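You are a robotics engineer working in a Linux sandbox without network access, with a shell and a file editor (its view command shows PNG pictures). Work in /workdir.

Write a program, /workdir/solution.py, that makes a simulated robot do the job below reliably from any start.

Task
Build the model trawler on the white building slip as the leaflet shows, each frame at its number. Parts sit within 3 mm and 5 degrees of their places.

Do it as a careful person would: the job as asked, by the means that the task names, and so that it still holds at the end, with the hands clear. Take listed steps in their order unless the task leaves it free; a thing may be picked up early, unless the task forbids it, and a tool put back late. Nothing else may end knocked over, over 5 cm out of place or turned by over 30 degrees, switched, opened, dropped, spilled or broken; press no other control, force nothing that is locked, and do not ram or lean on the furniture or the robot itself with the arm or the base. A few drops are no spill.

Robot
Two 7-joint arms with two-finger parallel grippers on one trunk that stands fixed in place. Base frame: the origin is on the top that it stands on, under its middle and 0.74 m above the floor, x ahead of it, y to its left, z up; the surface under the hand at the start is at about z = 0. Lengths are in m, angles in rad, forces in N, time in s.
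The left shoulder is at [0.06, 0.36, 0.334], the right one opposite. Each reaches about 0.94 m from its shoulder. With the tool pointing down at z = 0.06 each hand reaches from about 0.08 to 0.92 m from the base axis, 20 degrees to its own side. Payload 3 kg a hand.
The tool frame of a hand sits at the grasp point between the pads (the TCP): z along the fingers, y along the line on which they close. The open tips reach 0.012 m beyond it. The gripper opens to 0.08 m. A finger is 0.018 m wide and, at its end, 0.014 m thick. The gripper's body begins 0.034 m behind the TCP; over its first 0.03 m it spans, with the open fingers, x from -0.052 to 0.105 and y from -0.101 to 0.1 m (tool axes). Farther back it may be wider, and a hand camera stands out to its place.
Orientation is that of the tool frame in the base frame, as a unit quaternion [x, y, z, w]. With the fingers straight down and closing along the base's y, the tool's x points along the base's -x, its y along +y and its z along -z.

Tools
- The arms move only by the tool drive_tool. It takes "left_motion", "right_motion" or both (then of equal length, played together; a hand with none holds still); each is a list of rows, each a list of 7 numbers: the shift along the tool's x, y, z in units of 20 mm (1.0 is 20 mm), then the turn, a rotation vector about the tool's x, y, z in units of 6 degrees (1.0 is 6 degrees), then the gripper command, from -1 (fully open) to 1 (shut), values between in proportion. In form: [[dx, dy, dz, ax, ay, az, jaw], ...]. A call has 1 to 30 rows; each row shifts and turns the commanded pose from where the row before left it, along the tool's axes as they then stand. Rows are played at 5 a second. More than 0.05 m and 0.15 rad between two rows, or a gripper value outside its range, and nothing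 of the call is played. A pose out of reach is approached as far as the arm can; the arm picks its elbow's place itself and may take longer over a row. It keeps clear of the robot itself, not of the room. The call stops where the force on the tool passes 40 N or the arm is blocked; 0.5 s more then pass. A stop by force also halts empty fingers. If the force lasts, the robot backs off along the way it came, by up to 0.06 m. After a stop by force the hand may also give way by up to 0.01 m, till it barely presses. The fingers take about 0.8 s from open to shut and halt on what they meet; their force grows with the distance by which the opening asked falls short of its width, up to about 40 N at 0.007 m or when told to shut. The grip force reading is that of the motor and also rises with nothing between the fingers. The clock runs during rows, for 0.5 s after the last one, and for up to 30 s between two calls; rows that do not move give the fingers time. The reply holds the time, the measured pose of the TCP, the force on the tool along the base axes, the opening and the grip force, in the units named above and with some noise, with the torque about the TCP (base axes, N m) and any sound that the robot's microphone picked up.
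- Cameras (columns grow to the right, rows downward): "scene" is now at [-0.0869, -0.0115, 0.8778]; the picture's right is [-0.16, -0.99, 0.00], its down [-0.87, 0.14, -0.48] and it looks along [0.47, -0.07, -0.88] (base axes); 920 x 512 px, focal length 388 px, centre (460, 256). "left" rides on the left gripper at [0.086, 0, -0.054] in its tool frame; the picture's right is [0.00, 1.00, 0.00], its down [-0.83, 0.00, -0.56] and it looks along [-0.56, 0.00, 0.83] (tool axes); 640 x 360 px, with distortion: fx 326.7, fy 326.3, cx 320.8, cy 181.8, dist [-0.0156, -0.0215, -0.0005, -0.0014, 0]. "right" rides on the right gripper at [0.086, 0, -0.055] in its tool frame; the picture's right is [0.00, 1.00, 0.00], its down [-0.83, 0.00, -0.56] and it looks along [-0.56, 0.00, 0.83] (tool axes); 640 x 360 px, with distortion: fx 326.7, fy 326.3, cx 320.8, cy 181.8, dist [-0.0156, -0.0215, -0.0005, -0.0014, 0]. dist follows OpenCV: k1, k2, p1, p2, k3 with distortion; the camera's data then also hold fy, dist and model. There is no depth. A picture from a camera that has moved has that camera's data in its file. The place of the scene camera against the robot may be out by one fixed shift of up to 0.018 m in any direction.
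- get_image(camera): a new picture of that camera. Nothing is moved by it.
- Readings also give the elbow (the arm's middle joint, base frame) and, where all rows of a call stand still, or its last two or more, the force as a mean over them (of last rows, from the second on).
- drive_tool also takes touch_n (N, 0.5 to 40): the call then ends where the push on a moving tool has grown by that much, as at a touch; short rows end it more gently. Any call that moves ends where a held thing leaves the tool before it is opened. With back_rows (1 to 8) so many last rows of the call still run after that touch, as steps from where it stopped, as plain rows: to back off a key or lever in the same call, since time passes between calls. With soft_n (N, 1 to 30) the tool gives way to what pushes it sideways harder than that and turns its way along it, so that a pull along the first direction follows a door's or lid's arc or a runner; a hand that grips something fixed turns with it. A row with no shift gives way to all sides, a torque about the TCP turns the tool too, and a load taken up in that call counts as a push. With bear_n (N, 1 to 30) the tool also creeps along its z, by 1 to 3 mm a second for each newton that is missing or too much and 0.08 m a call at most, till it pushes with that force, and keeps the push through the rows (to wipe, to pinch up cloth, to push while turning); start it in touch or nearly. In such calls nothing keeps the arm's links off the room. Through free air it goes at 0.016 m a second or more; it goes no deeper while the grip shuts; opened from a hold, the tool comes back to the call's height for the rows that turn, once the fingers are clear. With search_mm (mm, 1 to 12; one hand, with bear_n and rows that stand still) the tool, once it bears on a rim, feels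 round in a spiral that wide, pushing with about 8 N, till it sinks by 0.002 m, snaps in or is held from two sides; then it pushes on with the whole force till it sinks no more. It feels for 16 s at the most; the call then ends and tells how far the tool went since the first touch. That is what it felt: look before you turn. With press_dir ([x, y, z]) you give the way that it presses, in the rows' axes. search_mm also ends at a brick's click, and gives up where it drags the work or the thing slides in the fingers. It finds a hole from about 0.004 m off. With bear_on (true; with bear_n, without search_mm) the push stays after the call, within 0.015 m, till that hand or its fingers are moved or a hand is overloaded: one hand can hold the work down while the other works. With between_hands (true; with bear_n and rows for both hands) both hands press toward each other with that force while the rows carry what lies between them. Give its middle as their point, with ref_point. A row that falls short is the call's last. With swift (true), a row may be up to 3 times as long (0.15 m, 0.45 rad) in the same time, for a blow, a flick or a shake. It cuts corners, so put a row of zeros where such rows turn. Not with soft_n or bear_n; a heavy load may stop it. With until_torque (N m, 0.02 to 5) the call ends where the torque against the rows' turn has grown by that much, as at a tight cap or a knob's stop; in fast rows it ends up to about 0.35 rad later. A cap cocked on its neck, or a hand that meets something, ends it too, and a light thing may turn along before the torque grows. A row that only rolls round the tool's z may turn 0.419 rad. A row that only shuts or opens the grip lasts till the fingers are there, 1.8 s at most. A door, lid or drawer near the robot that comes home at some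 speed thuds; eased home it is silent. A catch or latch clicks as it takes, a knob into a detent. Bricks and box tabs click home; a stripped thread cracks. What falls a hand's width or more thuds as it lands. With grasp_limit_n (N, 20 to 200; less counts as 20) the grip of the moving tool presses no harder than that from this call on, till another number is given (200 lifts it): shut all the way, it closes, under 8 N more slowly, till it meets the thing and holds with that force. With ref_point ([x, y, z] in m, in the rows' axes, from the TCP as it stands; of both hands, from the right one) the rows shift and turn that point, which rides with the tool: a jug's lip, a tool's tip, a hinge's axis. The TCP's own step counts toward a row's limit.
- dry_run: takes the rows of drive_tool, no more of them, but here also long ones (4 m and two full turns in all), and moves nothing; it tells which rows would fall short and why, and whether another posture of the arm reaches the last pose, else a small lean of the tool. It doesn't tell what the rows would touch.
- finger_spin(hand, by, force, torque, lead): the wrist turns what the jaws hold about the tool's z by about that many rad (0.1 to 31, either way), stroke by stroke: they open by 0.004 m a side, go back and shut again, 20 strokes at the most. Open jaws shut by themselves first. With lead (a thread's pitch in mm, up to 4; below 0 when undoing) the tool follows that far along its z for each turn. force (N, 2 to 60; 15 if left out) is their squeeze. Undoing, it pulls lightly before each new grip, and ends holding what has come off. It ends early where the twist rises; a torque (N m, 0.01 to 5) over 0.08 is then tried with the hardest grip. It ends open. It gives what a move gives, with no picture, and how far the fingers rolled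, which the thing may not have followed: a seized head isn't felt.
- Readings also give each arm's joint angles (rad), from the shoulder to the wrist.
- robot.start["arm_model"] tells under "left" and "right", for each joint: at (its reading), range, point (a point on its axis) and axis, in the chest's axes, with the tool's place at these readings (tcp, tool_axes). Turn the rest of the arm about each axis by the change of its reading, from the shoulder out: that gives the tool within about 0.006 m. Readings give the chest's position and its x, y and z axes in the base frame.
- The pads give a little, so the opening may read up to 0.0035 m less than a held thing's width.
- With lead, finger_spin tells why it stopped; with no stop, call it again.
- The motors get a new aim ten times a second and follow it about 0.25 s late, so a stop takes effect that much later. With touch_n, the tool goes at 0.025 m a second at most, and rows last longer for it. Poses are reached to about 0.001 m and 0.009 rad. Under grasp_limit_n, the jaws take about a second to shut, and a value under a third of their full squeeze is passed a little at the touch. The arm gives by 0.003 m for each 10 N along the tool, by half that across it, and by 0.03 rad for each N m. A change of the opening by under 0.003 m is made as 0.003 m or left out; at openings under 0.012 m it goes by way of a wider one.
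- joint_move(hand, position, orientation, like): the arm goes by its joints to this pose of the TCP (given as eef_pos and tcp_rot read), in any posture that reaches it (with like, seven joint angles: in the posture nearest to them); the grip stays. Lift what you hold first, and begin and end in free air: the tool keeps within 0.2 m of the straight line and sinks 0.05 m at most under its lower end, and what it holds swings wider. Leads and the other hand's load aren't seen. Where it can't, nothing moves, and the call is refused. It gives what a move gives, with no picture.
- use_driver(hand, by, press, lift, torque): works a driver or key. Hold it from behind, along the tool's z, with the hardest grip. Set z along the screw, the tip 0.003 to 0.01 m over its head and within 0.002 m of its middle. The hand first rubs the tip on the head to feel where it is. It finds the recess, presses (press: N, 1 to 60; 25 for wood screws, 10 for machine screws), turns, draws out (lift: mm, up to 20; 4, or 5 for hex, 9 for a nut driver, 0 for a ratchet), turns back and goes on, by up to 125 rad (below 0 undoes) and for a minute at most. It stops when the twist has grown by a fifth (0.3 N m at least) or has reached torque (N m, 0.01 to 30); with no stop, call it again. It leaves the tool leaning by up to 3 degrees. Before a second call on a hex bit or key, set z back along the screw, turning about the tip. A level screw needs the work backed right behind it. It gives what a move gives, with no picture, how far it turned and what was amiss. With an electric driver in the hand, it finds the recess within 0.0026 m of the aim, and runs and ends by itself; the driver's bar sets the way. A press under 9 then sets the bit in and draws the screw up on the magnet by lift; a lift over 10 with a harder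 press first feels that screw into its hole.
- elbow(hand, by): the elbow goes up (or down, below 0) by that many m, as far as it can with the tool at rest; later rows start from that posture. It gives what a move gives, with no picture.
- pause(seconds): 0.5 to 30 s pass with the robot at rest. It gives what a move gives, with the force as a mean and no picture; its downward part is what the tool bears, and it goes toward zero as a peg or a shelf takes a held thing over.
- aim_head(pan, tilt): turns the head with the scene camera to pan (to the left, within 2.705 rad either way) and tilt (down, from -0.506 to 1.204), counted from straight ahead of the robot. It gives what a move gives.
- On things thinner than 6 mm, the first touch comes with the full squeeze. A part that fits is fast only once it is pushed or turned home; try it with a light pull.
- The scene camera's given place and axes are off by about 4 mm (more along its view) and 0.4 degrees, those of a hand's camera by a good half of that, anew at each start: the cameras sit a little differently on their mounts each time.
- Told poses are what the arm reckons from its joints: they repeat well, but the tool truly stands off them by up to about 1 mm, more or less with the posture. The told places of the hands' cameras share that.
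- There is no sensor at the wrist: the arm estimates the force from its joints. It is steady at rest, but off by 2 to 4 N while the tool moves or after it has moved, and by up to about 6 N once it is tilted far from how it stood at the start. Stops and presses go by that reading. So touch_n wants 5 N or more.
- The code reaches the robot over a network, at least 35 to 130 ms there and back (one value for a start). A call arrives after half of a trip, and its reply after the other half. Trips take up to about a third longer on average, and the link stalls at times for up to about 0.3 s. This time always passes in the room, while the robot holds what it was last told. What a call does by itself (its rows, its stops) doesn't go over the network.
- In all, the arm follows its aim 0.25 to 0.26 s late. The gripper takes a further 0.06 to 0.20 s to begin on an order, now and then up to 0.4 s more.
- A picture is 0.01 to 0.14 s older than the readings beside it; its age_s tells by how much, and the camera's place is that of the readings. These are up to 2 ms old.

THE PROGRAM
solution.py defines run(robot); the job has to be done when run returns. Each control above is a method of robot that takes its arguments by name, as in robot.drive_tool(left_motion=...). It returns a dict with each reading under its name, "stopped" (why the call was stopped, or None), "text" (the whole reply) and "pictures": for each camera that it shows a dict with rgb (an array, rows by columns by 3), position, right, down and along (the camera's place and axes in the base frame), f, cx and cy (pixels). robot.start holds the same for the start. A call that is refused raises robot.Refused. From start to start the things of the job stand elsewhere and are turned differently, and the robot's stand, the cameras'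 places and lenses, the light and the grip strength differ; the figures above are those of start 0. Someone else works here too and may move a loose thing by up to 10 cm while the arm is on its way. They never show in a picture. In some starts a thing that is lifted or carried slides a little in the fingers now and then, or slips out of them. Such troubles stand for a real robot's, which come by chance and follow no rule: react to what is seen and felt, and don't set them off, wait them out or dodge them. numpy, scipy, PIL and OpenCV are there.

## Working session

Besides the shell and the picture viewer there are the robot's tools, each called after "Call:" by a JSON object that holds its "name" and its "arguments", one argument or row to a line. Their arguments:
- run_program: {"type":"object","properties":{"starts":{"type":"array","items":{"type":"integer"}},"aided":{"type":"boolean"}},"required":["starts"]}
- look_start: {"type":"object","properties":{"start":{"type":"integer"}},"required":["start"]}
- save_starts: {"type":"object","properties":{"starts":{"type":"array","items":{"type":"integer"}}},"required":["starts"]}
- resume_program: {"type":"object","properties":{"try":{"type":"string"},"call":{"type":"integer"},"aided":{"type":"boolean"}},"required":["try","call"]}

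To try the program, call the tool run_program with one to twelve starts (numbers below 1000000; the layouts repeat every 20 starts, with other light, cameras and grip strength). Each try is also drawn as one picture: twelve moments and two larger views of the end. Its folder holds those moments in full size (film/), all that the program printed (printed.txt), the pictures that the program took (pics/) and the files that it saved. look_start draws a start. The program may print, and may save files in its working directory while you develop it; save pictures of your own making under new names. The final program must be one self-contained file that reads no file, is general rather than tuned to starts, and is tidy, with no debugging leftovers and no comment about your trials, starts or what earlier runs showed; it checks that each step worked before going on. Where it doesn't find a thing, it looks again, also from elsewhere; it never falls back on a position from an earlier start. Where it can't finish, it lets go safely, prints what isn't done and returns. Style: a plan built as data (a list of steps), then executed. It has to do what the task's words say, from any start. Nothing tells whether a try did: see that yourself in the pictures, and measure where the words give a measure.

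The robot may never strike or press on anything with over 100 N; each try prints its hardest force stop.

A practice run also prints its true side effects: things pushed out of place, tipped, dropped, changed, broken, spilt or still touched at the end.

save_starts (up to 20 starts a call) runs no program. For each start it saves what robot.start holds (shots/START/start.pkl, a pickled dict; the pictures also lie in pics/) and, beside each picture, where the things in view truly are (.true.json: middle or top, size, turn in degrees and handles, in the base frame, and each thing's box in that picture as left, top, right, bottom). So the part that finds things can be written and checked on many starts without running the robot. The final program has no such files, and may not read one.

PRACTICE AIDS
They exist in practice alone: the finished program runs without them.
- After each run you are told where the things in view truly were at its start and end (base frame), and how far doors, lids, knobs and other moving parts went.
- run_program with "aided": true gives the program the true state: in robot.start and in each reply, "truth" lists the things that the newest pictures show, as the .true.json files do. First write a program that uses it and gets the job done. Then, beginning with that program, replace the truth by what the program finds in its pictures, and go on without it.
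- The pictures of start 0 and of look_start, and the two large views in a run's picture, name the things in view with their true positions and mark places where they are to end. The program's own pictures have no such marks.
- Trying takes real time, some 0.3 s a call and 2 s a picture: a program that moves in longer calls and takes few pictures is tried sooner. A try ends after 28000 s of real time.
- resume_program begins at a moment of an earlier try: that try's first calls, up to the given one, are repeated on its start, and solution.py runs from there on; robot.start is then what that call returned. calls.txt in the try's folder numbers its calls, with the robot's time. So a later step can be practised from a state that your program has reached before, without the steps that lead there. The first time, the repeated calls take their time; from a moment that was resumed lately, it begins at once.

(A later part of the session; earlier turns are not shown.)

Call:
{"name": "run_program", "arguments": {
  "starts": [600,601,602,603,604,606,608,610,612,616,617,619],
  "aided": true
}}

```text
start 600: the program ran to its end; ended at 714 s after 418 calls; force stops 0; side effects: none; picture: runs/045_start600/film.png
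truly, at the start (base frame, m): plywood keel middle [0.269, -0.018, 0.044], turned -90.0 degrees; hull frame middle [0.357, 0.26, 0.042], turned 0.0 degrees; hull frame middle [0.297, -0.28, 0.038], turned 0.0 degrees; hull frame middle [0.477, 0.26, 0.036], turned 0.0 degrees; hull frame middle [0.417, -0.28, 0.036], turned 0.0 degrees; hull frame middle [0.297, 0.26, 0.036], turned 0.0 degrees; hull frame middle [0.357, -0.28, 0.036], turned 0.0 degrees; hull frame middle [0.417, 0.26, 0.037], turned 0.0 degrees; brown stringer middle [0.217, 0.125, 0.02], turned -90.0 degrees; brown stringer middle [0.217, -0.145, 0.02], turned -90.0 degrees; aft deck middle [0.475, 0.09, 0.031], turned -90.0 degrees; fore deck middle [0.475, -0.109, 0.02], turned -90.0 degrees; trawler wheelhouse middle [0.554, -0.275, 0.025], turned 135.0 degrees; trawler mast middle [0.487, -0.325, 0.055], turned -90.0 degrees; leaflet middle [0.644, -0.002, 0.133], turned -89.0 degrees; building slip middle [0.357, 0.0, 0.023], turned -90.0 degrees
truly, at the end (base frame, m): plywood keel middle [0.357, -0.018, 0.06], turned -90.0 degrees; hull frame middle [0.357, 0.029, 0.062], turned -90.0 degrees; hull frame middle [0.357, -0.011, 0.062], turned 90.0 degrees; hull frame middle [0.357, -0.05, 0.062], turned 90.0 degrees; hull frame middle [0.357, -0.091, 0.062], turned -90.0 degrees; hull frame middle [0.357, -0.131, 0.063], turned 90.0 degrees; aft deck middle [0.357, 0.066, 0.107], turned -90.0 degrees; fore deck middle [0.357, -0.095, 0.096], turned -90.0 degrees; trawler wheelhouse middle [0.357, 0.048, 0.123], turned -91.0 degrees; trawler mast middle [0.357, -0.114, 0.134], turned 22.0 degrees
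The trawler is built.

start 601: the program ran to its end; ended at 710 s after 427 calls; force stops 0; side effects: none; picture: runs/045_start601/film.png
truly, at the start (base frame, m): plywood keel middle [0.269, -0.018, 0.044], turned -90.0 degrees; hull frame middle [0.357, 0.26, 0.042], turned 0.0 degrees; hull frame middle [0.297, -0.28, 0.038], turned 0.0 degrees; hull frame middle [0.477, 0.26, 0.036], turned 0.0 degrees; hull frame middle [0.417, -0.28, 0.036], turned 0.0 degrees; hull frame middle [0.297, 0.26, 0.036], turned 0.0 degrees; hull frame middle [0.357, -0.28, 0.036], turned 0.0 degrees; hull frame middle [0.417, 0.26, 0.037], turned 0.0 degrees; brown stringer middle [0.217, 0.125, 0.02], turned -90.0 degrees; brown stringer middle [0.217, -0.145, 0.02], turned -90.0 degrees; aft deck middle [0.475, 0.09, 0.031], turned -90.0 degrees; fore deck middle [0.475, -0.109, 0.02], turned -90.0 degrees; trawler wheelhouse middle [0.502, -0.277, 0.029], turned -130.0 degrees; trawler mast middle [0.487, -0.325, 0.055], turned -90.0 degrees; leaflet middle [0.642, -0.01, 0.133], turned -90.0 degrees; building slip middle [0.357, 0.0, 0.023], turned -90.0 degrees
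truly, at the end (base frame, m): plywood keel middle [0.357, -0.017, 0.06], turned -90.0 degrees; hull frame middle [0.357, 0.11, 0.068], turned 90.0 degrees; hull frame middle [0.357, 0.07, 0.064], turned -90.0 degrees; hull frame middle [0.357, 0.03, 0.062], turned -90.0 degrees; hull frame middle [0.357, -0.01, 0.062], turned -90.0 degrees; hull frame middle [0.357, -0.05, 0.062], turned -90.0 degrees; hull frame middle [0.357, -0.09, 0.062], turned 90.0 degrees; hull frame middle [0.357, -0.13, 0.063], turned -91.0 degrees; aft deck middle [0.358, 0.067, 0.107], turned -90.0 degrees; fore deck middle [0.357, -0.094, 0.096], turned -90.0 degrees; trawler wheelhouse middle [0.357, 0.05, 0.123], turned -90.0 degrees; trawler mast middle [0.357, -0.113, 0.134], turned 73.0 degrees
The trawler is built.

start 602: the program ran to its end; ended at 756 s after 496 calls; force stops 0; side effects: none; picture: runs/045_start602/film.png
truly, at the start (base frame, m): plywood keel middle [0.269, 0.083, 0.044], turned -90.0 degrees; hull frame middle [0.357, 0.36, 0.042], turned 0.0 degrees; hull frame middle [0.297, -0.18, 0.038], turned 0.0 degrees; hull frame middle [0.477, 0.36, 0.036], turned 0.0 degrees; hull frame middle [0.417, -0.18, 0.036], turned 0.0 degrees; hull frame middle [0.297, 0.36, 0.036], turned 0.0 degrees; hull frame middle [0.357, -0.18, 0.036], turned 0.0 degrees; hull frame middle [0.417, 0.36, 0.037], turned 0.0 degrees; brown stringer middle [0.217, 0.225, 0.02], turned -90.0 degrees; brown stringer middle [0.217, -0.045, 0.02], turned -90.0 degrees; aft deck middle [0.475, 0.19, 0.031], turned -90.0 degrees; fore deck middle [0.475, -0.009, 0.02], turned -90.0 degrees; trawler wheelhouse middle [0.519, -0.308, 0.025], turned 71.0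 degrees; trawler mast middle [0.487, -0.225, 0.055], turned -90.0 degrees; leaflet middle [0.642, 0.09, 0.133], turned -90.0 degrees; building slip middle [0.357, 0.1, 0.023], turned -90.0 degrees
truly, at the end (base frame, m): plywood keel middle [0.357, 0.083, 0.06], turned -90.0 degrees; hull frame middle [0.357, 0.21, 0.068], turned -90.0 degrees; hull frame middle [0.357, 0.17, 0.064], turned 90.0 degrees; hull frame middle [0.357, 0.13, 0.062], turned -90.0 degrees; hull frame middle [0.357, 0.09, 0.062], turned 90.0 degrees; hull frame middle [0.357, 0.05, 0.062], turned -90.0 degrees; hull frame middle [0.357, 0.01, 0.062], turned 90.0 degrees; hull frame middle [0.357, -0.03, 0.063], turned -90.0 degrees; aft deck middle [0.356, 0.167, 0.107], turned -90.0 degrees; fore deck middle [0.357, 0.006, 0.096], turned -90.0 degrees; trawler wheelhouse middle [0.356, 0.149, 0.123], turned -90.0 degrees; trawler mast middle [0.357, -0.013, 0.134], turned -170.0 degrees
seat the keel: the keel slipped out of the fingers
The trawler is built.

start 603: the program ran to its end; ended at 758 s after 464 calls; force stops 0; side effects: none; picture: runs/045_start603/film.png
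truly, at the start (base frame, m): plywood keel middle [0.269, 0.082, 0.044], turned -90.0 degrees; hull frame middle [0.357, 0.36, 0.042], turned 0.0 degrees; hull frame middle [0.297, -0.18, 0.038], turned 0.0 degrees; hull frame middle [0.477, 0.36, 0.036], turned 0.0 degrees; hull frame middle [0.417, -0.18, 0.036], turned 0.0 degrees; hull frame middle [0.297, 0.36, 0.036], turned 0.0 degrees; hull frame middle [0.357, -0.18, 0.036], turned 0.0 degrees; hull frame middle [0.417, 0.36, 0.037], turned 0.0 degrees; brown stringer middle [0.217, 0.225, 0.02], turned -90.0 degrees; brown stringer middle [0.217, -0.045, 0.02], turned -90.0 degrees; aft deck middle [0.475, 0.19, 0.031], turned -90.0 degrees; fore deck middle [0.475, -0.009, 0.02], turned -90.0 degrees; trawler wheelhouse middle [0.401, -0.327, 0.02], turned 95.0 degrees; trawler mast middle [0.487, -0.225, 0.055], turned -90.0 degrees; leaflet middle [0.644, 0.105, 0.133], turned -90.0 degrees; building slip middle [0.357, 0.1, 0.023], turned -90.0 degrees
truly, at the end (base frame, m): plywood keel middle [0.357, 0.082, 0.06], turned -90.0 degrees; hull frame middle [0.357, 0.209, 0.068], turned -90.0 degrees; hull frame middle [0.357, 0.169, 0.064], turned 90.0 degrees; hull frame middle [0.357, 0.129, 0.062], turned -90.0 degrees; hull frame middle [0.357, 0.089, 0.062], turned -90.0 degrees; hull frame middle [0.357, 0.049, 0.062], turned 90.0 degrees; hull frame middle [0.357, 0.009, 0.062], turned -90.0 degrees; aft deck middle [0.357, 0.166, 0.107], turned -90.0 degrees; fore deck middle [0.357, 0.004, 0.096], turned -90.0 degrees; trawler wheelhouse middle [0.357, 0.148, 0.123], turned -90.0 degrees; trawler mast middle [0.357, -0.014, 0.134], turned -25.0 degrees
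The trawler is built.

start 604: the program ran to its end; ended at 767 s after 475 calls; force stops 0; side effects: none; picture: runs/045_start604/film.png
truly, at the start (base frame, m): plywood keel middle [0.269, 0.082, 0.044], turned -90.0 degrees; hull frame middle [0.357, 0.36, 0.042], turned 0.0 degrees; hull frame middle [0.297, -0.18, 0.038], turned 0.0 degrees; hull frame middle [0.477, 0.36, 0.036], turned 0.0 degrees; hull frame middle [0.417, -0.18, 0.036], turned 0.0 degrees; hull frame middle [0.297, 0.36, 0.036], turned 0.0 degrees; hull frame middle [0.357, -0.18, 0.036], turned 0.0 degrees; hull frame middle [0.417, 0.36, 0.037], turned 0.0 degrees; brown stringer middle [0.217, 0.225, 0.02], turned -90.0 degrees; brown stringer middle [0.217, -0.045, 0.02], turned -90.0 degrees; aft deck middle [0.475, 0.19, 0.031], turned -90.0 degrees; fore deck middle [0.475, -0.009, 0.02], turned -90.0 degrees; trawler wheelhouse middle [0.38, -0.303, 0.026], turned 115.0 degrees; trawler mast middle [0.487, -0.225, 0.055], turned -90.0 degrees; leaflet middle [0.642, 0.09, 0.133], turned -90.0 degrees; building slip middle [0.357, 0.1, 0.023], turned -90.0 degrees
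truly, at the end (base frame, m): plywood keel middle [0.357, 0.082, 0.06], turned -90.0 degrees; hull frame middle [0.357, 0.17, 0.064], turned 90.0 degrees; hull frame middle [0.357, 0.13, 0.062], turned -90.0 degrees; hull frame middle [0.357, 0.09, 0.062], turned 90.0 degrees; hull frame middle [0.357, 0.05, 0.062], turned 90.0 degrees; hull frame middle [0.357, 0.01, 0.062], turned -90.0 degrees; brown stringer middle [0.378, 0.11, 0.081], turned -90.0 degrees; brown stringer middle [0.336, 0.109, 0.081], turned -90.0 degrees; aft deck middle [0.357, 0.167, 0.107], turned -90.0 degrees; fore deck middle [0.357, 0.006, 0.096], turned -90.0 degrees; trawler wheelhouse middle [0.357, 0.149, 0.123], turned -90.0 degrees; trawler mast middle [0.357, -0.013, 0.134], turned 43.0 degrees
seat the frame 5: the frame 5 slipped out of the fingers
The trawler is built.

start 606: the program ran to its end; ended at 714 s after 430 calls; force stops 0; side effects: none; picture: runs/045_start606/film.png
truly, at the start (base frame, m): plywood keel middle [0.269, 0.082, 0.044], turned -90.0 degrees; hull frame middle [0.357, 0.36, 0.042], turned 0.0 degrees; hull frame middle [0.297, -0.18, 0.038], turned 0.0 degrees; hull frame middle [0.477, 0.36, 0.036], turned 0.0 degrees; hull frame middle [0.417, -0.18, 0.036], turned 0.0 degrees; hull frame middle [0.297, 0.36, 0.036], turned 0.0 degrees; hull frame middle [0.357, -0.18, 0.036], turned 0.0 degrees; hull frame middle [0.417, 0.36, 0.037], turned 0.0 degrees; brown stringer middle [0.217, 0.225, 0.02], turned -90.0 degrees; brown stringer middle [0.217, -0.045, 0.02], turned -90.0 degrees; aft deck middle [0.475, 0.19, 0.031], turned -90.0 degrees; fore deck middle [0.475, -0.009, 0.02], turned -90.0 degrees; trawler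 wheelhouse middle [0.466, -0.309, 0.025], turned 140.0 degrees; trawler mast middle [0.487, -0.225, 0.055], turned -90.0 degrees; leaflet middle [0.642, 0.09, 0.133], turned -90.0 degrees; building slip middle [0.357, 0.1, 0.023], turned -90.0 degrees
truly, at the end (base frame, m): plywood keel middle [0.357, 0.083, 0.06], turned -90.0 degrees; hull frame middle [0.357, 0.21, 0.068], turned -90.0 degrees; hull frame middle [0.357, 0.17, 0.064], turned 90.0 degrees; hull frame middle [0.357, 0.13, 0.062], turned -90.0 degrees; hull frame middle [0.357, 0.09, 0.062], turned 90.0 degrees; hull frame middle [0.357, 0.05, 0.062], turned 90.0 degrees; hull frame middle [0.357, 0.011, 0.062], turned 90.0 degrees; hull frame middle [0.357, -0.03, 0.063], turned 90.0 degrees; aft deck middle [0.356, 0.167, 0.107], turned -90.0 degrees; fore deck middle [0.357, 0.006, 0.096], turned -90.0 degrees; trawler wheelhouse middle [0.356, 0.149, 0.123], turned -89.0 degrees; trawler mast middle [0.357, -0.012, 0.134], turned 159.0 degrees
seat the fore deck: the fore deck is not where it was
The trawler is built.

start 608: the program ran to its end; ended at 652 s after 401 calls; force stops 0; side effects: none; picture: runs/045_start608/film.png
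truly, at the start (base frame, m): plywood keel middle [0.269, -0.017, 0.044], turned -90.0 degrees; hull frame middle [0.357, 0.26, 0.042], turned 0.0 degrees; hull frame middle [0.297, -0.28, 0.038], turned 0.0 degrees; hull frame middle [0.477, 0.26, 0.036], turned 0.0 degrees; hull frame middle [0.417, -0.28, 0.036], turned 0.0 degrees; hull frame middle [0.297, 0.26, 0.036], turned 0.0 degrees; hull frame middle [0.357, -0.28, 0.036], turned 0.0 degrees; hull frame middle [0.417, 0.26, 0.037], turned 0.0 degrees; brown stringer middle [0.217, 0.125, 0.02], turned -90.0 degrees; brown stringer middle [0.217, -0.145, 0.02], turned -90.0 degrees; aft deck middle [0.475, 0.09, 0.031], turned -90.0 degrees; fore deck middle [0.475, -0.109, 0.02], turned -90.0 degrees; trawler wheelhouse middle [0.461, -0.262, 0.029], turned -112.0 degrees; trawler mast middle [0.487, -0.325, 0.055], turned -90.0 degrees; leaflet middle [0.642, -0.01, 0.133], turned -90.0 degrees; building slip middle [0.357, 0.0, 0.023], turned -90.0 degrees
truly, at the end (base frame, m): plywood keel middle [0.357, -0.017, 0.06], turned -90.0 degrees; hull frame middle [0.357, 0.11, 0.068], turned -90.0 degrees; hull frame middle [0.357, 0.07, 0.064], turned 90.0 degrees; hull frame middle [0.356, 0.03, 0.062], turned -90.0 degrees; hull frame middle [0.356, -0.01, 0.062], turned 90.0 degrees; hull frame middle [0.356, -0.05, 0.062], turned 90.0 degrees; hull frame middle [0.356, -0.09, 0.062], turned -90.0 degrees; hull frame middle [0.356, -0.129, 0.063], turned -90.0 degrees; brown stringer middle [0.378, 0.012, 0.081], turned -90.0 degrees; aft deck middle [0.357, 0.067, 0.107], turned -90.0 degrees; fore deck middle [0.356, -0.094, 0.096], turned -90.0 degrees; trawler wheelhouse middle [0.357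, 0.049, 0.123], turned -90.0 degrees; trawler mast middle [0.356, -0.113, 0.134], turned 23.0 degrees
The trawler is built.

start 610: the program ran to its end; ended at 669 s after 414 calls; force stops 0; side effects: none; picture: runs/045_start610/film.png
truly, at the start (base frame, m): plywood keel middle [0.269, 0.083, 0.044], turned -90.0 degrees; hull frame middle [0.357, 0.36, 0.042], turned 0.0 degrees; hull frame middle [0.297, -0.18, 0.038], turned 0.0 degrees; hull frame middle [0.477, 0.36, 0.036], turned 0.0 degrees; hull frame middle [0.417, -0.18, 0.036], turned 0.0 degrees; hull frame middle [0.297, 0.36, 0.036], turned 0.0 degrees; hull frame middle [0.357, -0.18, 0.036], turned 0.0 degrees; hull frame middle [0.417, 0.36, 0.037], turned 0.0 degrees; brown stringer middle [0.217, 0.225, 0.02], turned -90.0 degrees; brown stringer middle [0.217, -0.045, 0.02], turned -90.0 degrees; aft deck middle [0.475, 0.19, 0.031], turned -90.0 degrees; fore deck middle [0.475, -0.009, 0.02], turned -90.0 degrees; trawler wheelhouse middle [0.48, -0.271, 0.029], turned 151.0 degrees; trawler mast middle [0.487, -0.225, 0.055], turned -90.0 degrees; leaflet middle [0.642, 0.09, 0.133], turned -90.0 degrees; building slip middle [0.357, 0.1, 0.023], turned -90.0 degrees
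truly, at the end (base frame, m): plywood keel middle [0.357, 0.083, 0.06], turned -90.0 degrees; hull frame middle [0.357, 0.21, 0.068], turned -90.0 degrees; hull frame middle [0.357, 0.17, 0.064], turned 90.0 degrees; hull frame middle [0.357, 0.131, 0.062], turned -90.0 degrees; hull frame middle [0.357, 0.09, 0.062], turned 90.0 degrees; hull frame middle [0.357, 0.05, 0.062], turned -89.0 degrees; hull frame middle [0.357, 0.01, 0.062], turned -89.0 degrees; hull frame middle [0.357, -0.03, 0.063], turned 90.0 degrees; brown stringer middle [0.378, 0.109, 0.081], turned -90.0 degrees; aft deck middle [0.358, 0.168, 0.107], turned -90.0 degrees; fore deck middle [0.357, 0.006, 0.096], turned -90.0 degrees; trawler wheelhouse middle [0.358, 0.15, 0.123], turned -90.0 degrees; trawler mast middle [0.358, -0.012, 0.134], turned -22.0 degrees
The trawler is built.

start 612: the program ran to its end; ended at 710 s after 429 calls; force stops 0; side effects: none; picture: runs/045_start612/film.png
truly, at the start (base frame, m): plywood keel middle [0.269, -0.017, 0.044], turned -90.0 degrees; hull frame middle [0.357, 0.26, 0.042], turned 0.0 degrees; hull frame middle [0.297, -0.28, 0.038], turned 0.0 degrees; hull frame middle [0.477, 0.26, 0.036], turned 0.0 degrees; hull frame middle [0.417, -0.28, 0.036], turned 0.0 degrees; hull frame middle [0.297, 0.26, 0.036], turned 0.0 degrees; hull frame middle [0.357, -0.28, 0.036], turned 0.0 degrees; hull frame middle [0.417, 0.26, 0.037], turned 0.0 degrees; brown stringer middle [0.217, 0.125, 0.02], turned -90.0 degrees; brown stringer middle [0.217, -0.145, 0.02], turned -90.0 degrees; aft deck middle [0.475, 0.09, 0.031], turned -90.0 degrees; fore deck middle [0.475, -0.109, 0.02], turned -90.0 degrees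; trawler wheelhouse middle [0.535, -0.348, 0.029], turned -2.0 degrees; trawler mast middle [0.487, -0.325, 0.055], turned -90.0 degrees; leaflet middle [0.642, -0.01, 0.133], turned -90.0 degrees; building slip middle [0.357, 0.0, 0.023], turned -90.0 degrees
truly, at the end (base frame, m): plywood keel middle [0.357, -0.018, 0.06], turned -90.0 degrees; hull frame middle [0.356, 0.11, 0.068], turned -90.0 degrees; hull frame middle [0.356, 0.07, 0.064], turned -90.0 degrees; hull frame middle [0.357, 0.03, 0.062], turned 90.0 degrees; hull frame middle [0.357, -0.01, 0.062], turned -90.0 degrees; hull frame middle [0.357, -0.05, 0.062], turned -90.0 degrees; hull frame middle [0.357, -0.09, 0.062], turned 90.0 degrees; aft deck middle [0.356, 0.066, 0.107], turned -90.0 degrees; fore deck middle [0.356, -0.095, 0.096], turned -90.0 degrees; trawler wheelhouse middle [0.356, 0.048, 0.123], turned -90.0 degrees; trawler mast middle [0.356, -0.114, 0.134], turned 86.0 degrees
The trawler is built.

start 616: the program ran to its end; ended at 742 s after 465 calls; force stops 0; side effects: none; picture: runs/045_start616/film.png
truly, at the start (base frame, m): plywood keel middle [0.269, 0.033, 0.044], turned -90.0 degrees; hull frame middle [0.357, 0.31, 0.042], turned 0.0 degrees; hull frame middle [0.297, -0.23, 0.038], turned 0.0 degrees; hull frame middle [0.477, 0.31, 0.036], turned 0.0 degrees; hull frame middle [0.417, -0.23, 0.036], turned 0.0 degrees; hull frame middle [0.297, 0.31, 0.036], turned 0.0 degrees; hull frame middle [0.357, -0.23, 0.036], turned 0.0 degrees; hull frame middle [0.417, 0.31, 0.037], turned 0.0 degrees; brown stringer middle [0.217, 0.175, 0.02], turned -90.0 degrees; brown stringer middle [0.217, -0.095, 0.02], turned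 -90.0 degrees; aft deck middle [0.475, 0.14, 0.031], turned -90.0 degrees; fore deck middle [0.475, -0.059, 0.02], turned -90.0 degrees; trawler wheelhouse middle [0.536, -0.282, 0.029], turned -114.0 degrees; trawler mast middle [0.487, -0.275, 0.055], turned -90.0 degrees; leaflet middle [0.642, 0.04, 0.133], turned -90.0 degrees; building slip middle [0.357, 0.05, 0.023], turned -90.0 degrees
truly, at the end (base frame, m): plywood keel middle [0.357, 0.032, 0.06], turned -90.0 degrees; hull frame middle [0.357, 0.16, 0.068], turned 91.0 degrees; hull frame middle [0.358, 0.12, 0.064], turned 90.0 degrees; hull frame middle [0.358, 0.08, 0.062], turned -90.0 degrees; hull frame middle [0.358, 0.04, 0.062], turned -90.0 degrees; aft deck middle [0.358, 0.117, 0.107], turned -90.0 degrees; fore deck middle [0.358, -0.045, 0.096], turned -90.0 degrees; trawler wheelhouse middle [0.358, 0.099, 0.123], turned -90.0 degrees; trawler mast middle [0.358, -0.063, 0.134], turned -60.0 degrees
seat the mast: the mast does not sit in its place
The trawler is built.

start 617: the program ran to its end; ended at 690 s after 409 calls; force stops 0; side effects: none; picture: runs/045_start617/film.png
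truly, at the start (base frame, m): plywood keel middle [0.269, 0.082, 0.044], turned -90.0 degrees; hull frame middle [0.357, 0.36, 0.042], turned 0.0 degrees; hull frame middle [0.297, -0.18, 0.038], turned 0.0 degrees; hull frame middle [0.477, 0.36, 0.036], turned 0.0 degrees; hull frame middle [0.417, -0.18, 0.036], turned 0.0 degrees; hull frame middle [0.297, 0.36, 0.036], turned 0.0 degrees; hull frame middle [0.357, -0.18, 0.036], turned 0.0 degrees; hull frame middle [0.417, 0.36, 0.037], turned 0.0 degrees; brown stringer middle [0.217, 0.225, 0.02], turned -90.0 degrees; brown stringer middle [0.217, -0.045, 0.02], turned -90.0 degrees; aft deck middle [0.475, 0.19, 0.031], turned -90.0 degrees; fore deck middle [0.475, -0.009, 0.02], turned -90.0 degrees; trawler wheelhouse middle [0.441, -0.286, 0.029], turned -166.0 degrees; trawler mast middle [0.487, -0.225, 0.055], turned -90.0 degrees; leaflet middle [0.642, 0.09, 0.133], turned -90.0 degrees; building slip middle [0.357, 0.1, 0.023], turned -90.0 degrees
truly, at the end (base frame, m): plywood keel middle [0.357, 0.083, 0.06], turned -90.0 degrees; hull frame middle [0.357, 0.21, 0.068], turned -90.0 degrees; hull frame middle [0.357, 0.17, 0.064], turned 90.0 degrees; hull frame middle [0.357, 0.13, 0.062], turned 90.0 degrees; hull frame middle [0.357, 0.09, 0.062], turned -90.0 degrees; hull frame middle [0.357, 0.05, 0.062], turned -90.0 degrees; hull frame middle [0.357, 0.01, 0.062], turned 90.0 degrees; hull frame middle [0.357, -0.03, 0.063], turned 90.0 degrees; brown stringer middle [0.336, 0.111, 0.081], turned -90.0 degrees; brown stringer middle [0.379, 0.11, 0.081], turned -90.0 degrees; aft deck middle [0.358, 0.167, 0.107], turned -90.0 degrees; fore deck middle [0.357, 0.006, 0.096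], turned -90.0 degrees; trawler wheelhouse middle [0.358, 0.148, 0.123], turned -90.0 degrees; trawler mast middle [0.358, -0.012, 0.134], turned 15.0 degrees
The trawler is built.

start 619: the program ran to its end; ended at 896 s after 575 calls; force stops 0; side effects: none; picture: runs/045_start619/film.png
truly, at the start (base frame, m): plywood keel middle [0.269, -0.117, 0.044], turned -90.0 degrees; hull frame middle [0.357, 0.16, 0.042], turned 0.0 degrees; hull frame middle [0.297, -0.38, 0.038], turned 0.0 degrees; hull frame middle [0.477, 0.16, 0.036], turned 0.0 degrees; hull frame middle [0.417, -0.38, 0.036], turned 0.0 degrees; hull frame middle [0.297, 0.16, 0.036], turned 0.0 degrees; hull frame middle [0.357, -0.38, 0.036], turned 0.0 degrees; hull frame middle [0.417, 0.16, 0.037], turned 0.0 degrees; brown stringer middle [0.217, 0.025, 0.02], turned -90.0 degrees; brown stringer middle [0.217, -0.245, 0.02], turned -90.0 degrees; aft deck middle [0.475, -0.01, 0.031], turned -90.0 degrees; fore deck middle [0.475, -0.209, 0.02], turned -90.0 degrees; trawler wheelhouse middle [0.405, -0.488, 0.029], turned 103.0 degrees; trawler mast middle [0.487, -0.425, 0.055], turned -90.0 degrees; leaflet middle [0.645, -0.146, 0.133], turned -89.0 degrees; building slip middle [0.357, -0.1, 0.023], turned -90.0 degrees
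truly, at the end (base frame, m): plywood keel middle [0.357, -0.118, 0.06], turned -90.0 degrees; hull frame middle [0.357, -0.11, 0.062], turned -90.0 degrees; aft deck middle [0.356, -0.033, 0.107], turned -90.0 degrees; fore deck middle [0.356, -0.195, 0.096], turned -90.0 degrees; trawler wheelhouse middle [0.356, -0.051, 0.123], turned -90.0 degrees; trawler mast middle [0.356, -0.214, 0.134], turned -71.0 degrees
inspect the boat: the mast does not sit in its place
The trawler is built.
```

```bash
cd /workdir/dev && export OMP_NUM_THREADS=1 OPENBLAS_NUM_THREADS=1 && python3 lg.py 045 | head -150; ls; ls ..; wc -l src/*.py
```

```text
== 045_start600
#129 frame 4: R SUSP26(0.57>0.64 [-1.9 0.4 2.7] 5.82deg) >>inspect_load MEAST28(0.50>0.70 [0.2 0.2 1.1] 0.28deg) T-0 
#416 clear_hands: t=714
== 045_start601
#30 keel: R SUSP14(0.77>0.84 [0.0 0.8 1.2] -1.27deg) >>inspect_load MEAST16(0.76>0.77 [-0.7 -0.6 0.7] 0.14deg) T0 
#240 port stringer: L SUSP43(0.75>0.82 [0.7 0.9 -4.1] 3.84deg) >>inspect_load MEAST45(0.75>0.77 [0.5 0.0 0.3] 0.01deg) 
#360 wheelhouse: R T0 hull?65(0.46, 0.71) 
#385 mast: R SUSP67(0.55>0.64 [-0.3 -0.6 2.8] 1.96deg) >>inspect_load MEAST69(0.65>0.66 [-0.1 1.2 0.3] 2.29deg) 
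#425 clear_hands: t=710
== 045_start602
#32 keel: R !!#45/13 the keel slipped out of the fingers 
#131 frame 3: L SUSP28(0.50>0.69 [-0.7 0.0 -3.4] -1.36deg) >>inspect_load MEAST30(0.44>0.71 [0.8 -0.1 -4.2] -1.76deg) T0 
#264 port stringer: L T4 T5 T4 T4 T4 
#380 wheelhouse: R T9 T9 T9 T9 T9 T9 T9 INSERT=no >>inspect_load MEAST67(0.40>0.48 [0.5 -0.7 -0.5] 2.39deg) T9 T10 T9 T9 T9 T9 T9 T10 T9 T9 T9 T3 
#493 clear_hands: t=756
== 045_start603
#347 wheelhouse: R PLAN_PUT=no >>hand_over MEAST57(0.53>0.58 [0.4 0.1 -0.1] 1.99deg) T11 T11 T11 T12 T11 T11 T11 INSERT=no >>inspect_load MEAST61(0.43>0.77 [-0.1 1.6 -2.6] 6.41deg) T1 
#461 clear_hands: t=758
== 045_start604
#159 frame 5: R !!#173/28 the frame 5 slipped out of the fingers 
#348 fore deck: R SUSP56(0.64>0.72 [0.3 -0.4 -3.5] -0.45deg) >>inspect_load MEAST58(0.64>0.69 [0.4 -0.3 -3.4] 0.01deg) 
#410 mast: >>right_hull R 
#473 clear_hands: t=767
== 045_start606
#320 fore deck: R !!#324/50 the fore deck is not where it was 
#356 wheelhouse: R SUSP59(0.31>0.43 [-0.3 0.9 0.3] -2.68deg) >>inspect_load MEAST61(0.40>0.46 [-0.0 0.6 0.5] -2.64deg) 
#428 clear_hands: t=714
== 045_start608
#320 fore deck: R hull?51(0.45, 0.75) 
#399 clear_hands: t=652
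== 045_start610
#136 frame 4: R T25 S. hull?27(0.44, 0.85) 
#164 frame 5: R T24 S. hull?30(0.4, 0.88) 
#266 starboard stringer: R hull?43(0.37, 0.88) hull?44(0.46, 0.87) 
#323 fore deck: R hull?51(0.47, 0.76) T6 T7 T0 
#411 clear_hands: t=668
== 045_start612
#394 inspect_boat: >>right_hull 
#427 clear_hands: t=710
== 045_start616
#359 mast: R UNSEATED58(0.7, 0.94, '[2.3 0.2 0.6 -0.6 4.3 -0.0]') UNSEATED60(0.71, 0.96, '[2.0 0.2 0.5 -0.2 4.6 0.1]') !!#389/60 the mast does not sit in its place 
#389 mast: >>right_hull L T0 
#463 clear_hands: t=742
== 045_start617
#348 wheelhouse: R hull?55(0.42, 0.64) 
#406 clear_hands: t=690
== 045_start619
#111 frame 3: L SUSP25(0.42>0.72 [-0.1 -0.3 -7.4] -5.27deg) >>inspect_load MEAST27(0.31>0.78 [0.2 -0.3 -7.3] -5.45deg) T25 S. 
#302 aft deck: L SUSP55(0.14>0.51 [0.6 -0.3 -8.6] 0.64deg) >>inspect_load hull?57(0.4, 0.78) MEAST57(0.15>0.62 [0.0 0.3 -8.9] 0.05deg) hull?59(0.38, 0.78) 
#367 wheelhouse: R T3 hull?67(0.42, 0.58) UNSEATED67(0.57, 0.74, '[-2.5 1.1 -0.1 1.5 -2.4 -0.6]') 
#399 mast: >>right_hull R T-0 
#463 inspect_boat: >>right_hull UNSEATED84(0.74, 0.96, '[3.5 1.1 -0.6 -1.6 5.5 0.1]') UNSEATED86(0.69, 0.97, '[3.1 1.3 0.2 -1.8 5.8 -0.1]') !!#504/86 the mast does not sit in its place 
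#504 mast: L >>right_hull 
#573 clear_hands: t=896
a.png
a1.py
a2.py
a3.py
a4.py
a5.py
b.png
b1.py
b2.py
b3.py
build.sh
c.png
c1.py
c2.py
c3.py
c4.py
cal_004_start0.pk
cal_006_start3.pk
cal_007_start1.pk
cal_009_start13.pk
cal_009_start15.pk
cal_009_start2.pk
cal_009_start5.pk
cal_009_start7.pk
cal_009_start9.pk
debug.py
drop.py
dv.py
e1.py
e2.py
e3.py
e4.py
e5.py
e6.py
e7.py
e8.py
e9.py
ed.py
fake.py
g1.py
g2.py
g3.py
g4.py
g5.py
g6.py
g7.py
kin0.py
lg.py
m1.py
m2.py
mkres.py
mkx.sh
mlib.py
mont.py
o0
o1
obs.pkl
q.py
sl.sh
src
src_old1
src_old2
src_old3
src_old4
src_old5
src_old6
src_old7
t1.py
t2.py
t3.py
t4.py
t5.py
t6.py
t7.py
tints.pk
tr.py
u1.py
u10.py
u11.py
u12.py
u13.py
u2.py
u3.py
u4.py
u5.py
u6.py
u7.py
u8.py
u9.py
vis0.py
w1.py
w2.py
w3.py
w4.py
w5.py
wh3.pk
x1.py
x10.py
x9.py
xlib.py
y1.py
y2.py
y3.py
y4.py
y5.py
z1.py
dev
m_scene.png
pics
runs
shots
solution.py
start0
v1.png
v2.png
   111 src/00_head.py
   312 src/10_shapes.py
   322 src/20_vision.py
   183 src/30_search.py
    64 src/40_arm.py
   280 src/50_hand.py
   196 src/60_parts.py
   285 src/70_site.py
   251 src/75_choice.py
   322 src/80_work.py
    51 src/90_plan.py
  2377 total
```

```bash
cd /workdir/dev && cat src/00_head.py src/50_hand.py
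```

```text
"""Builds the model trawler on its slip with two arms and their hand cameras.

Lengths are in mm, angles in degrees unless said otherwise, poses are 4x4
matrices. Boat axes: x to the bow, y to port, z up from the top of the slip.
"""
import itertools
import math
from contextlib import suppress
from dataclasses import dataclass, field, replace
from functools import cached_property

import cv2
import numpy as np
from scipy.ndimage import gaussian_filter1d, maximum_filter1d
from scipy.spatial.distance import cdist
from scipy.spatial.transform import Rotation

RNG = np.random.default_rng(0)
EX, EY, EZ = np.eye(3)
DOWN = np.diag([-1.0, 1.0, -1.0])


class Trouble(Exception):
    """Something did not work; the step may be tried again."""


class Blocked(Trouble):
    """A step cannot be done now; other steps may clear its way."""


# ---------------------------------------------------------------- geometry

def pose(p=(0, 0, 0), R=np.eye(3)):
    T = np.eye(4)
    T[:3, :3], T[:3, 3] = R, p
    return T


def poses(p, R):
    T = np.tile(np.eye(4), (len(p), 1, 1))
    T[:, :3, :3], T[:, :3, 3] = R, p
    return T


def rot(axis, angle):
    return Rotation.from_rotvec(np.asarray(axis, float) * math.radians(angle)).as_matrix()


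def rotvec(R):
    return np.degrees(Rotation.from_matrix(R).as_rotvec())


def from_rotvec(v):
    return Rotation.from_rotvec(np.radians(v)).as_matrix()


def inv(T):
    return pose(-T[:3, :3].T @ T[:3, 3], T[:3, :3].T)


def apply(T, points):
    return np.asarray(points, float) @ T[:3, :3].T + T[:3, 3]


def apply_each(many, points):
    return points @ many[:, :3, :3].transpose(0, 2, 1) + many[:, None, :3, 3]


def shifted(T, by):
    T = T.copy()
    T[..., :3, 3] += by
    return T


def turned(T, R, about):
    return pose(about, R) @ pose(-about) @ T


def turn_onto(a, b):
    """The least rotation that takes one direction into another."""
    return Rotation.align_vectors([b], [a])[0].as_matrix()


def wrap(angle):
    return (angle + 180) % 360 - 180


def nudge(x):
    """The pose for three shifts and a rotation vector."""
    return pose(x[:3], from_rotvec(x[3:]))


def gap(A, B):
    """Distance and angle between two poses."""
    return np.linalg.norm(A[:3, 3] - B[:3, 3]), np.linalg.norm(rotvec(A[:3, :3] @ B[:3, :3].T))


def unit(v):
    return v / (np.linalg.norm(v, axis=-1, keepdims=True) + 1e-12)


def cheapest(costs, count=1):
    """The indices of the lowest finite costs."""
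    return [np.unravel_index(i, costs.shape) for i in np.argsort(costs, axis=None)[:count] if costs.flat[i] < np.inf]


def tool_down(yaw, pitch=0.0):
    """Tool axes; at yaw 0 the camera is on the robot's side, and pitch raises it."""
    return rot(EZ, yaw) @ rot(EY, pitch) @ DOWN


# ------------------------------------------------------------------ motion

def shell(xs, ys, zs, pitch):
    """Points on a box (tool axes): all over its end at zs[0], and rings at the other levels."""
    x, y = np.meshgrid(*(np.linspace(a, b, 1 + math.ceil((b - a) / pitch)) for a, b in (xs, ys)))
    rim = np.isin(x, xs) | np.isin(y, ys)
    return np.vstack([np.c_[x[m], y[m], np.full(m.sum(), z)] for z, m in zip(zs, [rim | True] + [rim] * len(zs))])


TIP = 12.5
FINGER_BOXES = [((-9, 9), (0, 14), (TIP, 6, 0, -7), 4), ((-10, 10), (1, 19), (-8, -19), 5),
                ((-11, 11), (1, 27), (-20, -34), 5)]
BODY_BOXES = [((-22, 22), (-102, 102), (-34, -49), 11), ((-31, 31), (-102, 102), (-50, -75, -100), 13),
              ((-52, -30), (-17, 17), (-44, -83), 11), ((72, 108), (-14, 14), (-48, -82), 10),
              ((30, 72), (-14, 14), (-55, -82), 10), ((-45, 45), (-45, 45), (-110, -155, -200), 23)]
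FINGER_POINTS, BODY_POINTS = (np.vstack([shell(*box) for box in boxes]) for boxes in (FINGER_BOXES, BODY_BOXES))
BODY = blocks(*[(*xs, *ys, min(zs), max(zs)) for xs, ys, zs, _ in BODY_BOXES], paint=None)
WRIST_HEAD = np.array([(0, 0, -230.0)])     # the middle of the housing behind the last joint
LENS_PLACE, LENS_AXIS = np.array([86, 0, -54]), unit(np.array([-0.56, 0, 0.83]))
WIDE_OPEN = 80.0
HEADROOM = 18.0     # kept under the hand and its load before they travel


def finger_points(opening):
    one = FINGER_POINTS + opening / 2 * EY
    return np.vstack([one, one * (1, -1, 1)])


def gripper_points(opening):
    return np.vstack([BODY_POINTS, finger_points(min(opening, WIDE_OPEN))[::2]])


def room_by_gripper(points, opening):
    """How far each set of points (tool axes) stays from the gripper."""
    folded = np.stack([points[..., 0], np.abs(points[..., 1]) - opening / 2, points[..., 2]], -1)
    rooms = []
    for boxes, places in ((BODY_BOXES, points), (FINGER_BOXES, folded)):
        for box in boxes:
            low, high = np.array([(min(span), max(span)) for span in box[:3]]).T
            rooms.append(np.maximum(low - places, places - high).max(-1).min(-1))
    return np.min(rooms, axis=0)


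class Relief(Lens):
    """The heights of the known things, one pixel a mm, and the bounds of the free room."""

    FAR = 1e6

    def __init__(self, things, bounds=None, floor=0.0):
        super().__init__(pose((400, 0, self.FAR), np.diag([1.0, -1, -1])), (self.FAR,) * 2, (500, 850), (1000, 1700))
        nearness = self.render(things)[0]
        self.grown = {0: np.maximum(self.FAR - 1 / np.maximum(nearness, 1e-9), floor)}
        self.bounds = bounds

    def heights(self, points, margin=0):
        if margin not in self.grown:
            grow = cv2.dilate if margin > 0 else cv2.erode
            self.grown[margin] = grow(self.grown[0], np.ones((2 * abs(margin) + 1,) * 2, np.uint8))
        return self.grown[margin][self.index((points[..., :2] - self.told[:2, 3]) * (1, -1) + self.centre)]

    def room(self, points, margin=0):
        """How far each set of points could sink before it meets something that is within the margin sideways."""
        return (points[..., 2] - self.heights(points, margin)).min(-1)

    def room_aside(self, points):
        low, high = self.bounds
        return np.minimum(points[..., :2] - low, high - points[..., :2]).min((-1, -2))

    def room_for_arm(self, tools, joints):
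        """The distances of gripper, wrist and elbow from the bounds, the things and the robot's own feet.

        What hangs above the work is never seen, so the arm may only rise high close to the robot.
        """
        body, elbow = apply_each(tools, BODY_POINTS[::3]), joints[:, 3:4]
        wrist = np.hstack([joints[:, 5:], apply_each(tools, WRIST_HEAD)])
        overhead = np.maximum(665 - wrist[..., 2], 430 - wrist[..., 0]).min(1)
        feet = np.linalg.norm(np.abs(body[..., :2]) - np.abs(joints[:, :1, :2]), axis=2)
        feet = (feet - np.interp(body[..., 2], (130, 190, 260), (76, 88, 120))).min(1)
        return np.array([self.room_aside(body), self.room_aside(elbow) - 85, self.room_aside(wrist) - 60,
                         self.room(wrist, 50) - 70, overhead, feet])


class Rig:
    """The robot with its latest readings."""

    def __init__(self, robot):
        self.robot, self.readings = robot, robot.start
        self.hands = [Hand(self, "left", 1), Hand(self, "right", -1)]

    def call(self, control, **arguments):
        try:
            self.readings = getattr(self.robot, control)(**arguments)
        except self.robot.Refused as refusal:
            raise Trouble(f"{control} was refused: {refusal}") from refusal
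        return self.readings["stopped"]


class Hand:
    def __init__(self, rig, name, side):
        self.rig, self.name, self.side = rig, name, side
        start = rig.readings
        chest = pose(np.array(start["chest position"]) * 1000, np.array(start["chest axes"]).T)
        self.arm, self.camera = Arm(start["arm_model"][name], chest), Camera()
        self.home = pose(self.arm.shoulder + (270, -10 * side, 305), tool_down(-90 * side))
        self.aim, self.asked = self.pose, WIDE_OPEN
        self.load = self.held = self.width = None   # the held part, its pose in tool axes, its thickness

    @property
    def other(self):
        return next(hand for hand in self.rig.hands if hand is not self)

    def reading(self, key):
        return np.array(self.rig.readings[f"{self.name}_{key}"], float)

    @property
    def pose(self):
        return pose(self.reading("eef_pos") * 1000, Rotation.from_quat(self.reading("tcp_rot")).as_matrix())

    @property
    def posture(self):
        return self.reading("joint angles")

    @property
    def opening(self):
        return float(self.reading("width")) * 1000

    @property
    def at_home(self):
        return gap(self.pose, self.home)[0] < 20

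    @property
    def points(self):
        """Gripper and load in tool axes, with room for a load that is held off its balance to swing down."""
        points = [gripper_points(self.opening)]
        if self.load:
            load, up = apply(self.held, self.load.shape.outline), self.pose[2, :3]
            lever = abs(np.cross(apply(self.held, self.load.shape.balance), up)[1])
            points += [load, load[::2] - min(1.5 * lever, 25) * up]
        return np.vstack(points)

    def hold(self, part, held, width):
        self.load, self.held, self.width = part, held, width
        part.pose, part.sure = self.pose @ held, True

    def _arrived(self, goal, stopped, may_stop):
        distance, angle = gap(self.pose, goal)
        short = bool(stopped) or distance > 4 or angle > 3
        self.aim = self.pose if short else goal
        if self.load:
            self.load.pose = self.pose @ self.held
            if self.opening < self.asked + 1.5 or "left the tool" in str(stopped):
                self.load.sure = False
                part, self.load = self.load, None
                raise Trouble(f"the {part.name} slipped out of the fingers")
        if short and not may_stop:
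            raise Trouble(f"the {self.name} hand did not arrive: {stopped or 'it fell short'}")
        return not short

    def _drive(self, rows, **feel):
        rows = [[*map(float, row), 1 - self.asked / 40] for row in rows]
        return self.rig.call("drive_tool", **{f"{self.name}_motion": rows}, **feel)

    def glide(self, *legs, touch=None):
        """Moves in straight legs, each a goal and a pace in mm a row; tells whether it arrived."""
        rows, here = [], self.aim
        for goal, pace in legs:
            shift, turn = goal[:3, 3] - here[:3, 3], rotvec(here[:3, :3].T @ goal[:3, :3])
            count = math.ceil(max(np.linalg.norm(shift) / pace, np.linalg.norm(turn) / min(pace / 2, 6), 1))
            count = min(count, 30 // len(legs))
            rows += [np.r_[shift @ here[:3, :3] @ from_rotvec(turn * i / count) / 20, turn / 6] / count
                     for i in range(count)]
            here = goal
        return self._arrived(here, self._drive(rows, **({"touch_n": touch} if touch else {})), touch)

    def feel_around(self, width, direction):
        """Presses lightly along the direction and spirals till the load sinks; then goes on to the next touch."""
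        stopped = self._drive(np.zeros((2, 6)), bear_n=6, search_mm=width,
                              press_dir=(direction @ self.aim[:3, :3]).tolist())
        self._arrived(self.pose, stopped, True)
        self.glide((shifted(self.aim, -1.5 * direction), 1.5))
        self.glide((shifted(self.aim, 30 * direction), 1.5), touch=5)

    def squeeze(self, width):
        """Shuts the fingers on a thing in small steps, and gives way where they meet something fixed."""
        at_rest = self.reading("contact_force")
        while self.asked > max(width - 12, 0):
            self.grip(self.asked - 3.5 if self.asked > 6.5 else 0)
            push = self.reading("contact_force") - at_rest
            if np.linalg.norm(push) > 6:
                self.glide((shifted(self.aim, 1.2 * unit(push)), 1))

    def grip(self, opening):
        self.asked = min(opening, WIDE_OPEN)
        if self._drive(np.zeros((1, 6))):
            self.aim = self.pose

    def release(self, opening):
        """Opens the fingers, at first only by a crack, so that they do not flick a light part aside."""
        self.load, crack = None, self.opening + 5
        if opening > crack + 3:
            self.grip(crack)
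        self.grip(opening)

    def _balls(self, postures):
        """Centres and radii of balls that cover forearm, wrist and gripper, with its load or opened wide."""
        tools, axes, joints = self.arm.forward(postures)
        forearm = np.linspace(joints[:, 3], joints[:, 5], 7, axis=1)
        inner_bulge = forearm[:, 3:] - 70 * self.side * axes[:, 5:6]
        large = np.hstack([forearm, inner_bulge, apply_each(tools, WRIST_HEAD)])
        small = apply_each(tools, (self.points if self.load else gripper_points(WIDE_OPEN))[::5])
        return np.hstack([large, small]), np.r_[np.full(large.shape[1], 60), np.full(small.shape[1], 10)]

    def clearance(self, postures, relief):
        """How much room there is in each posture, one row for each kind of obstacle."""
        tools, _, joints = self.arm.forward(postures)
        rooms = [relief.room(apply_each(tools, self.points), 8), *relief.room_for_arm(tools, joints)]
        if not self.other.at_home:
            (mine, radii), ((yours,), more) = self._balls(postures), self.other._balls(self.other.posture[None])
            rooms.append([(cdist(centres, yours) - radii[:, None] - more).min() for centres in mine])
        return np.array(rooms)

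    def _routes(self, start, end):
        """Lists of postures that lead from start to end, the most direct first."""
        yield [end]
        ends = self.arm.forward(np.array([start, end]))[0][:, :3, 3]
        detours = sorted(itertools.product((0, -50, 50, -110, 110), (0, -120, 120), (0, 40, 90, -90, 150, 220)),
                         key=np.linalg.norm)
        for detour, shares in itertools.product(detours, ([0.5], [0.25, 0.75], [0, 0.5, 1])):
            shares = np.array(shares)[:, None]
            seeds = start + shares * (end - start)
            stops = self.arm.forward(seeds)[0]
            places = ends[0] + shares * (ends[1] - ends[0]) + detour
            outward = (places - self.arm.shoulder) * (1, 1, 0)
            stops[:, :3, 3] = places + unit(outward) * np.maximum(315 - np.linalg.norm(outward, axis=1), 0)[:, None]
            postures, strain = self.arm.solve(stops, seeds)
            if np.isfinite(strain).all():
                yield [*postures, end]

    def rise_clear(self, relief):
        lack = HEADROOM - relief.room(apply(self.pose, self.points), 12)
        if lack > 5:
            self.glide((shifted(self.aim, lack * EZ), 10))

    def travel(self, goal, relief):
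        """Goes to the goal by the joints, on a way that is clear of the relief."""
        self.rise_clear(relief)
        start, ((end,), (strain,)) = self.posture, self.arm.solve(goal)
        if not np.isfinite(strain):
            raise Trouble(f"the {self.name} hand cannot reach {goal[:3, 3].round()}")
        wanted = np.minimum(8, self.clearance(np.array([start, end]), relief).min(1) - 2)
        least_lack, way = 7, None
        for route in self._routes(start, end):
            legs = [np.linspace(a, b, 3 + int(np.abs(b - a).max() / 0.03)) for a, b in zip([start] + route, route)]
            lack = (wanted - self.clearance(np.vstack(legs), relief).min(1)).max()
            if lack < least_lack:
                least_lack, way = lack, legs
            if lack <= 0:
                break
        if not way:
            raise Blocked(f"the {self.name} hand has no clear way")
        for leg in way:
            self._swing(leg, goal if leg is way[-1] else self.arm.forward(leg[-1:])[0][0])

    def _swing(self, postures, goal):
        """Goes through the postures by the joints, or by rows where the robot refuses that."""
        try:
            stopped = self.rig.call("joint_move", hand=self.name, position=(goal[:3, 3] / 1000).tolist(),
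                                    orientation=Rotation.from_matrix(goal[:3, :3]).as_quat().tolist(),
                                    like=postures[-1].tolist())
        except Trouble:
            for stop in [*self.arm.forward(postures)[0][8:-1:8], goal]:
                self.glide((stop, 20))
        else:
            self._arrived(goal, stopped, False)

    def snap(self):
        picture = self.rig.robot.get_image(camera=self.name)["pictures"][self.name]
        return View(picture, self.camera, self.pose, self.opening)
```

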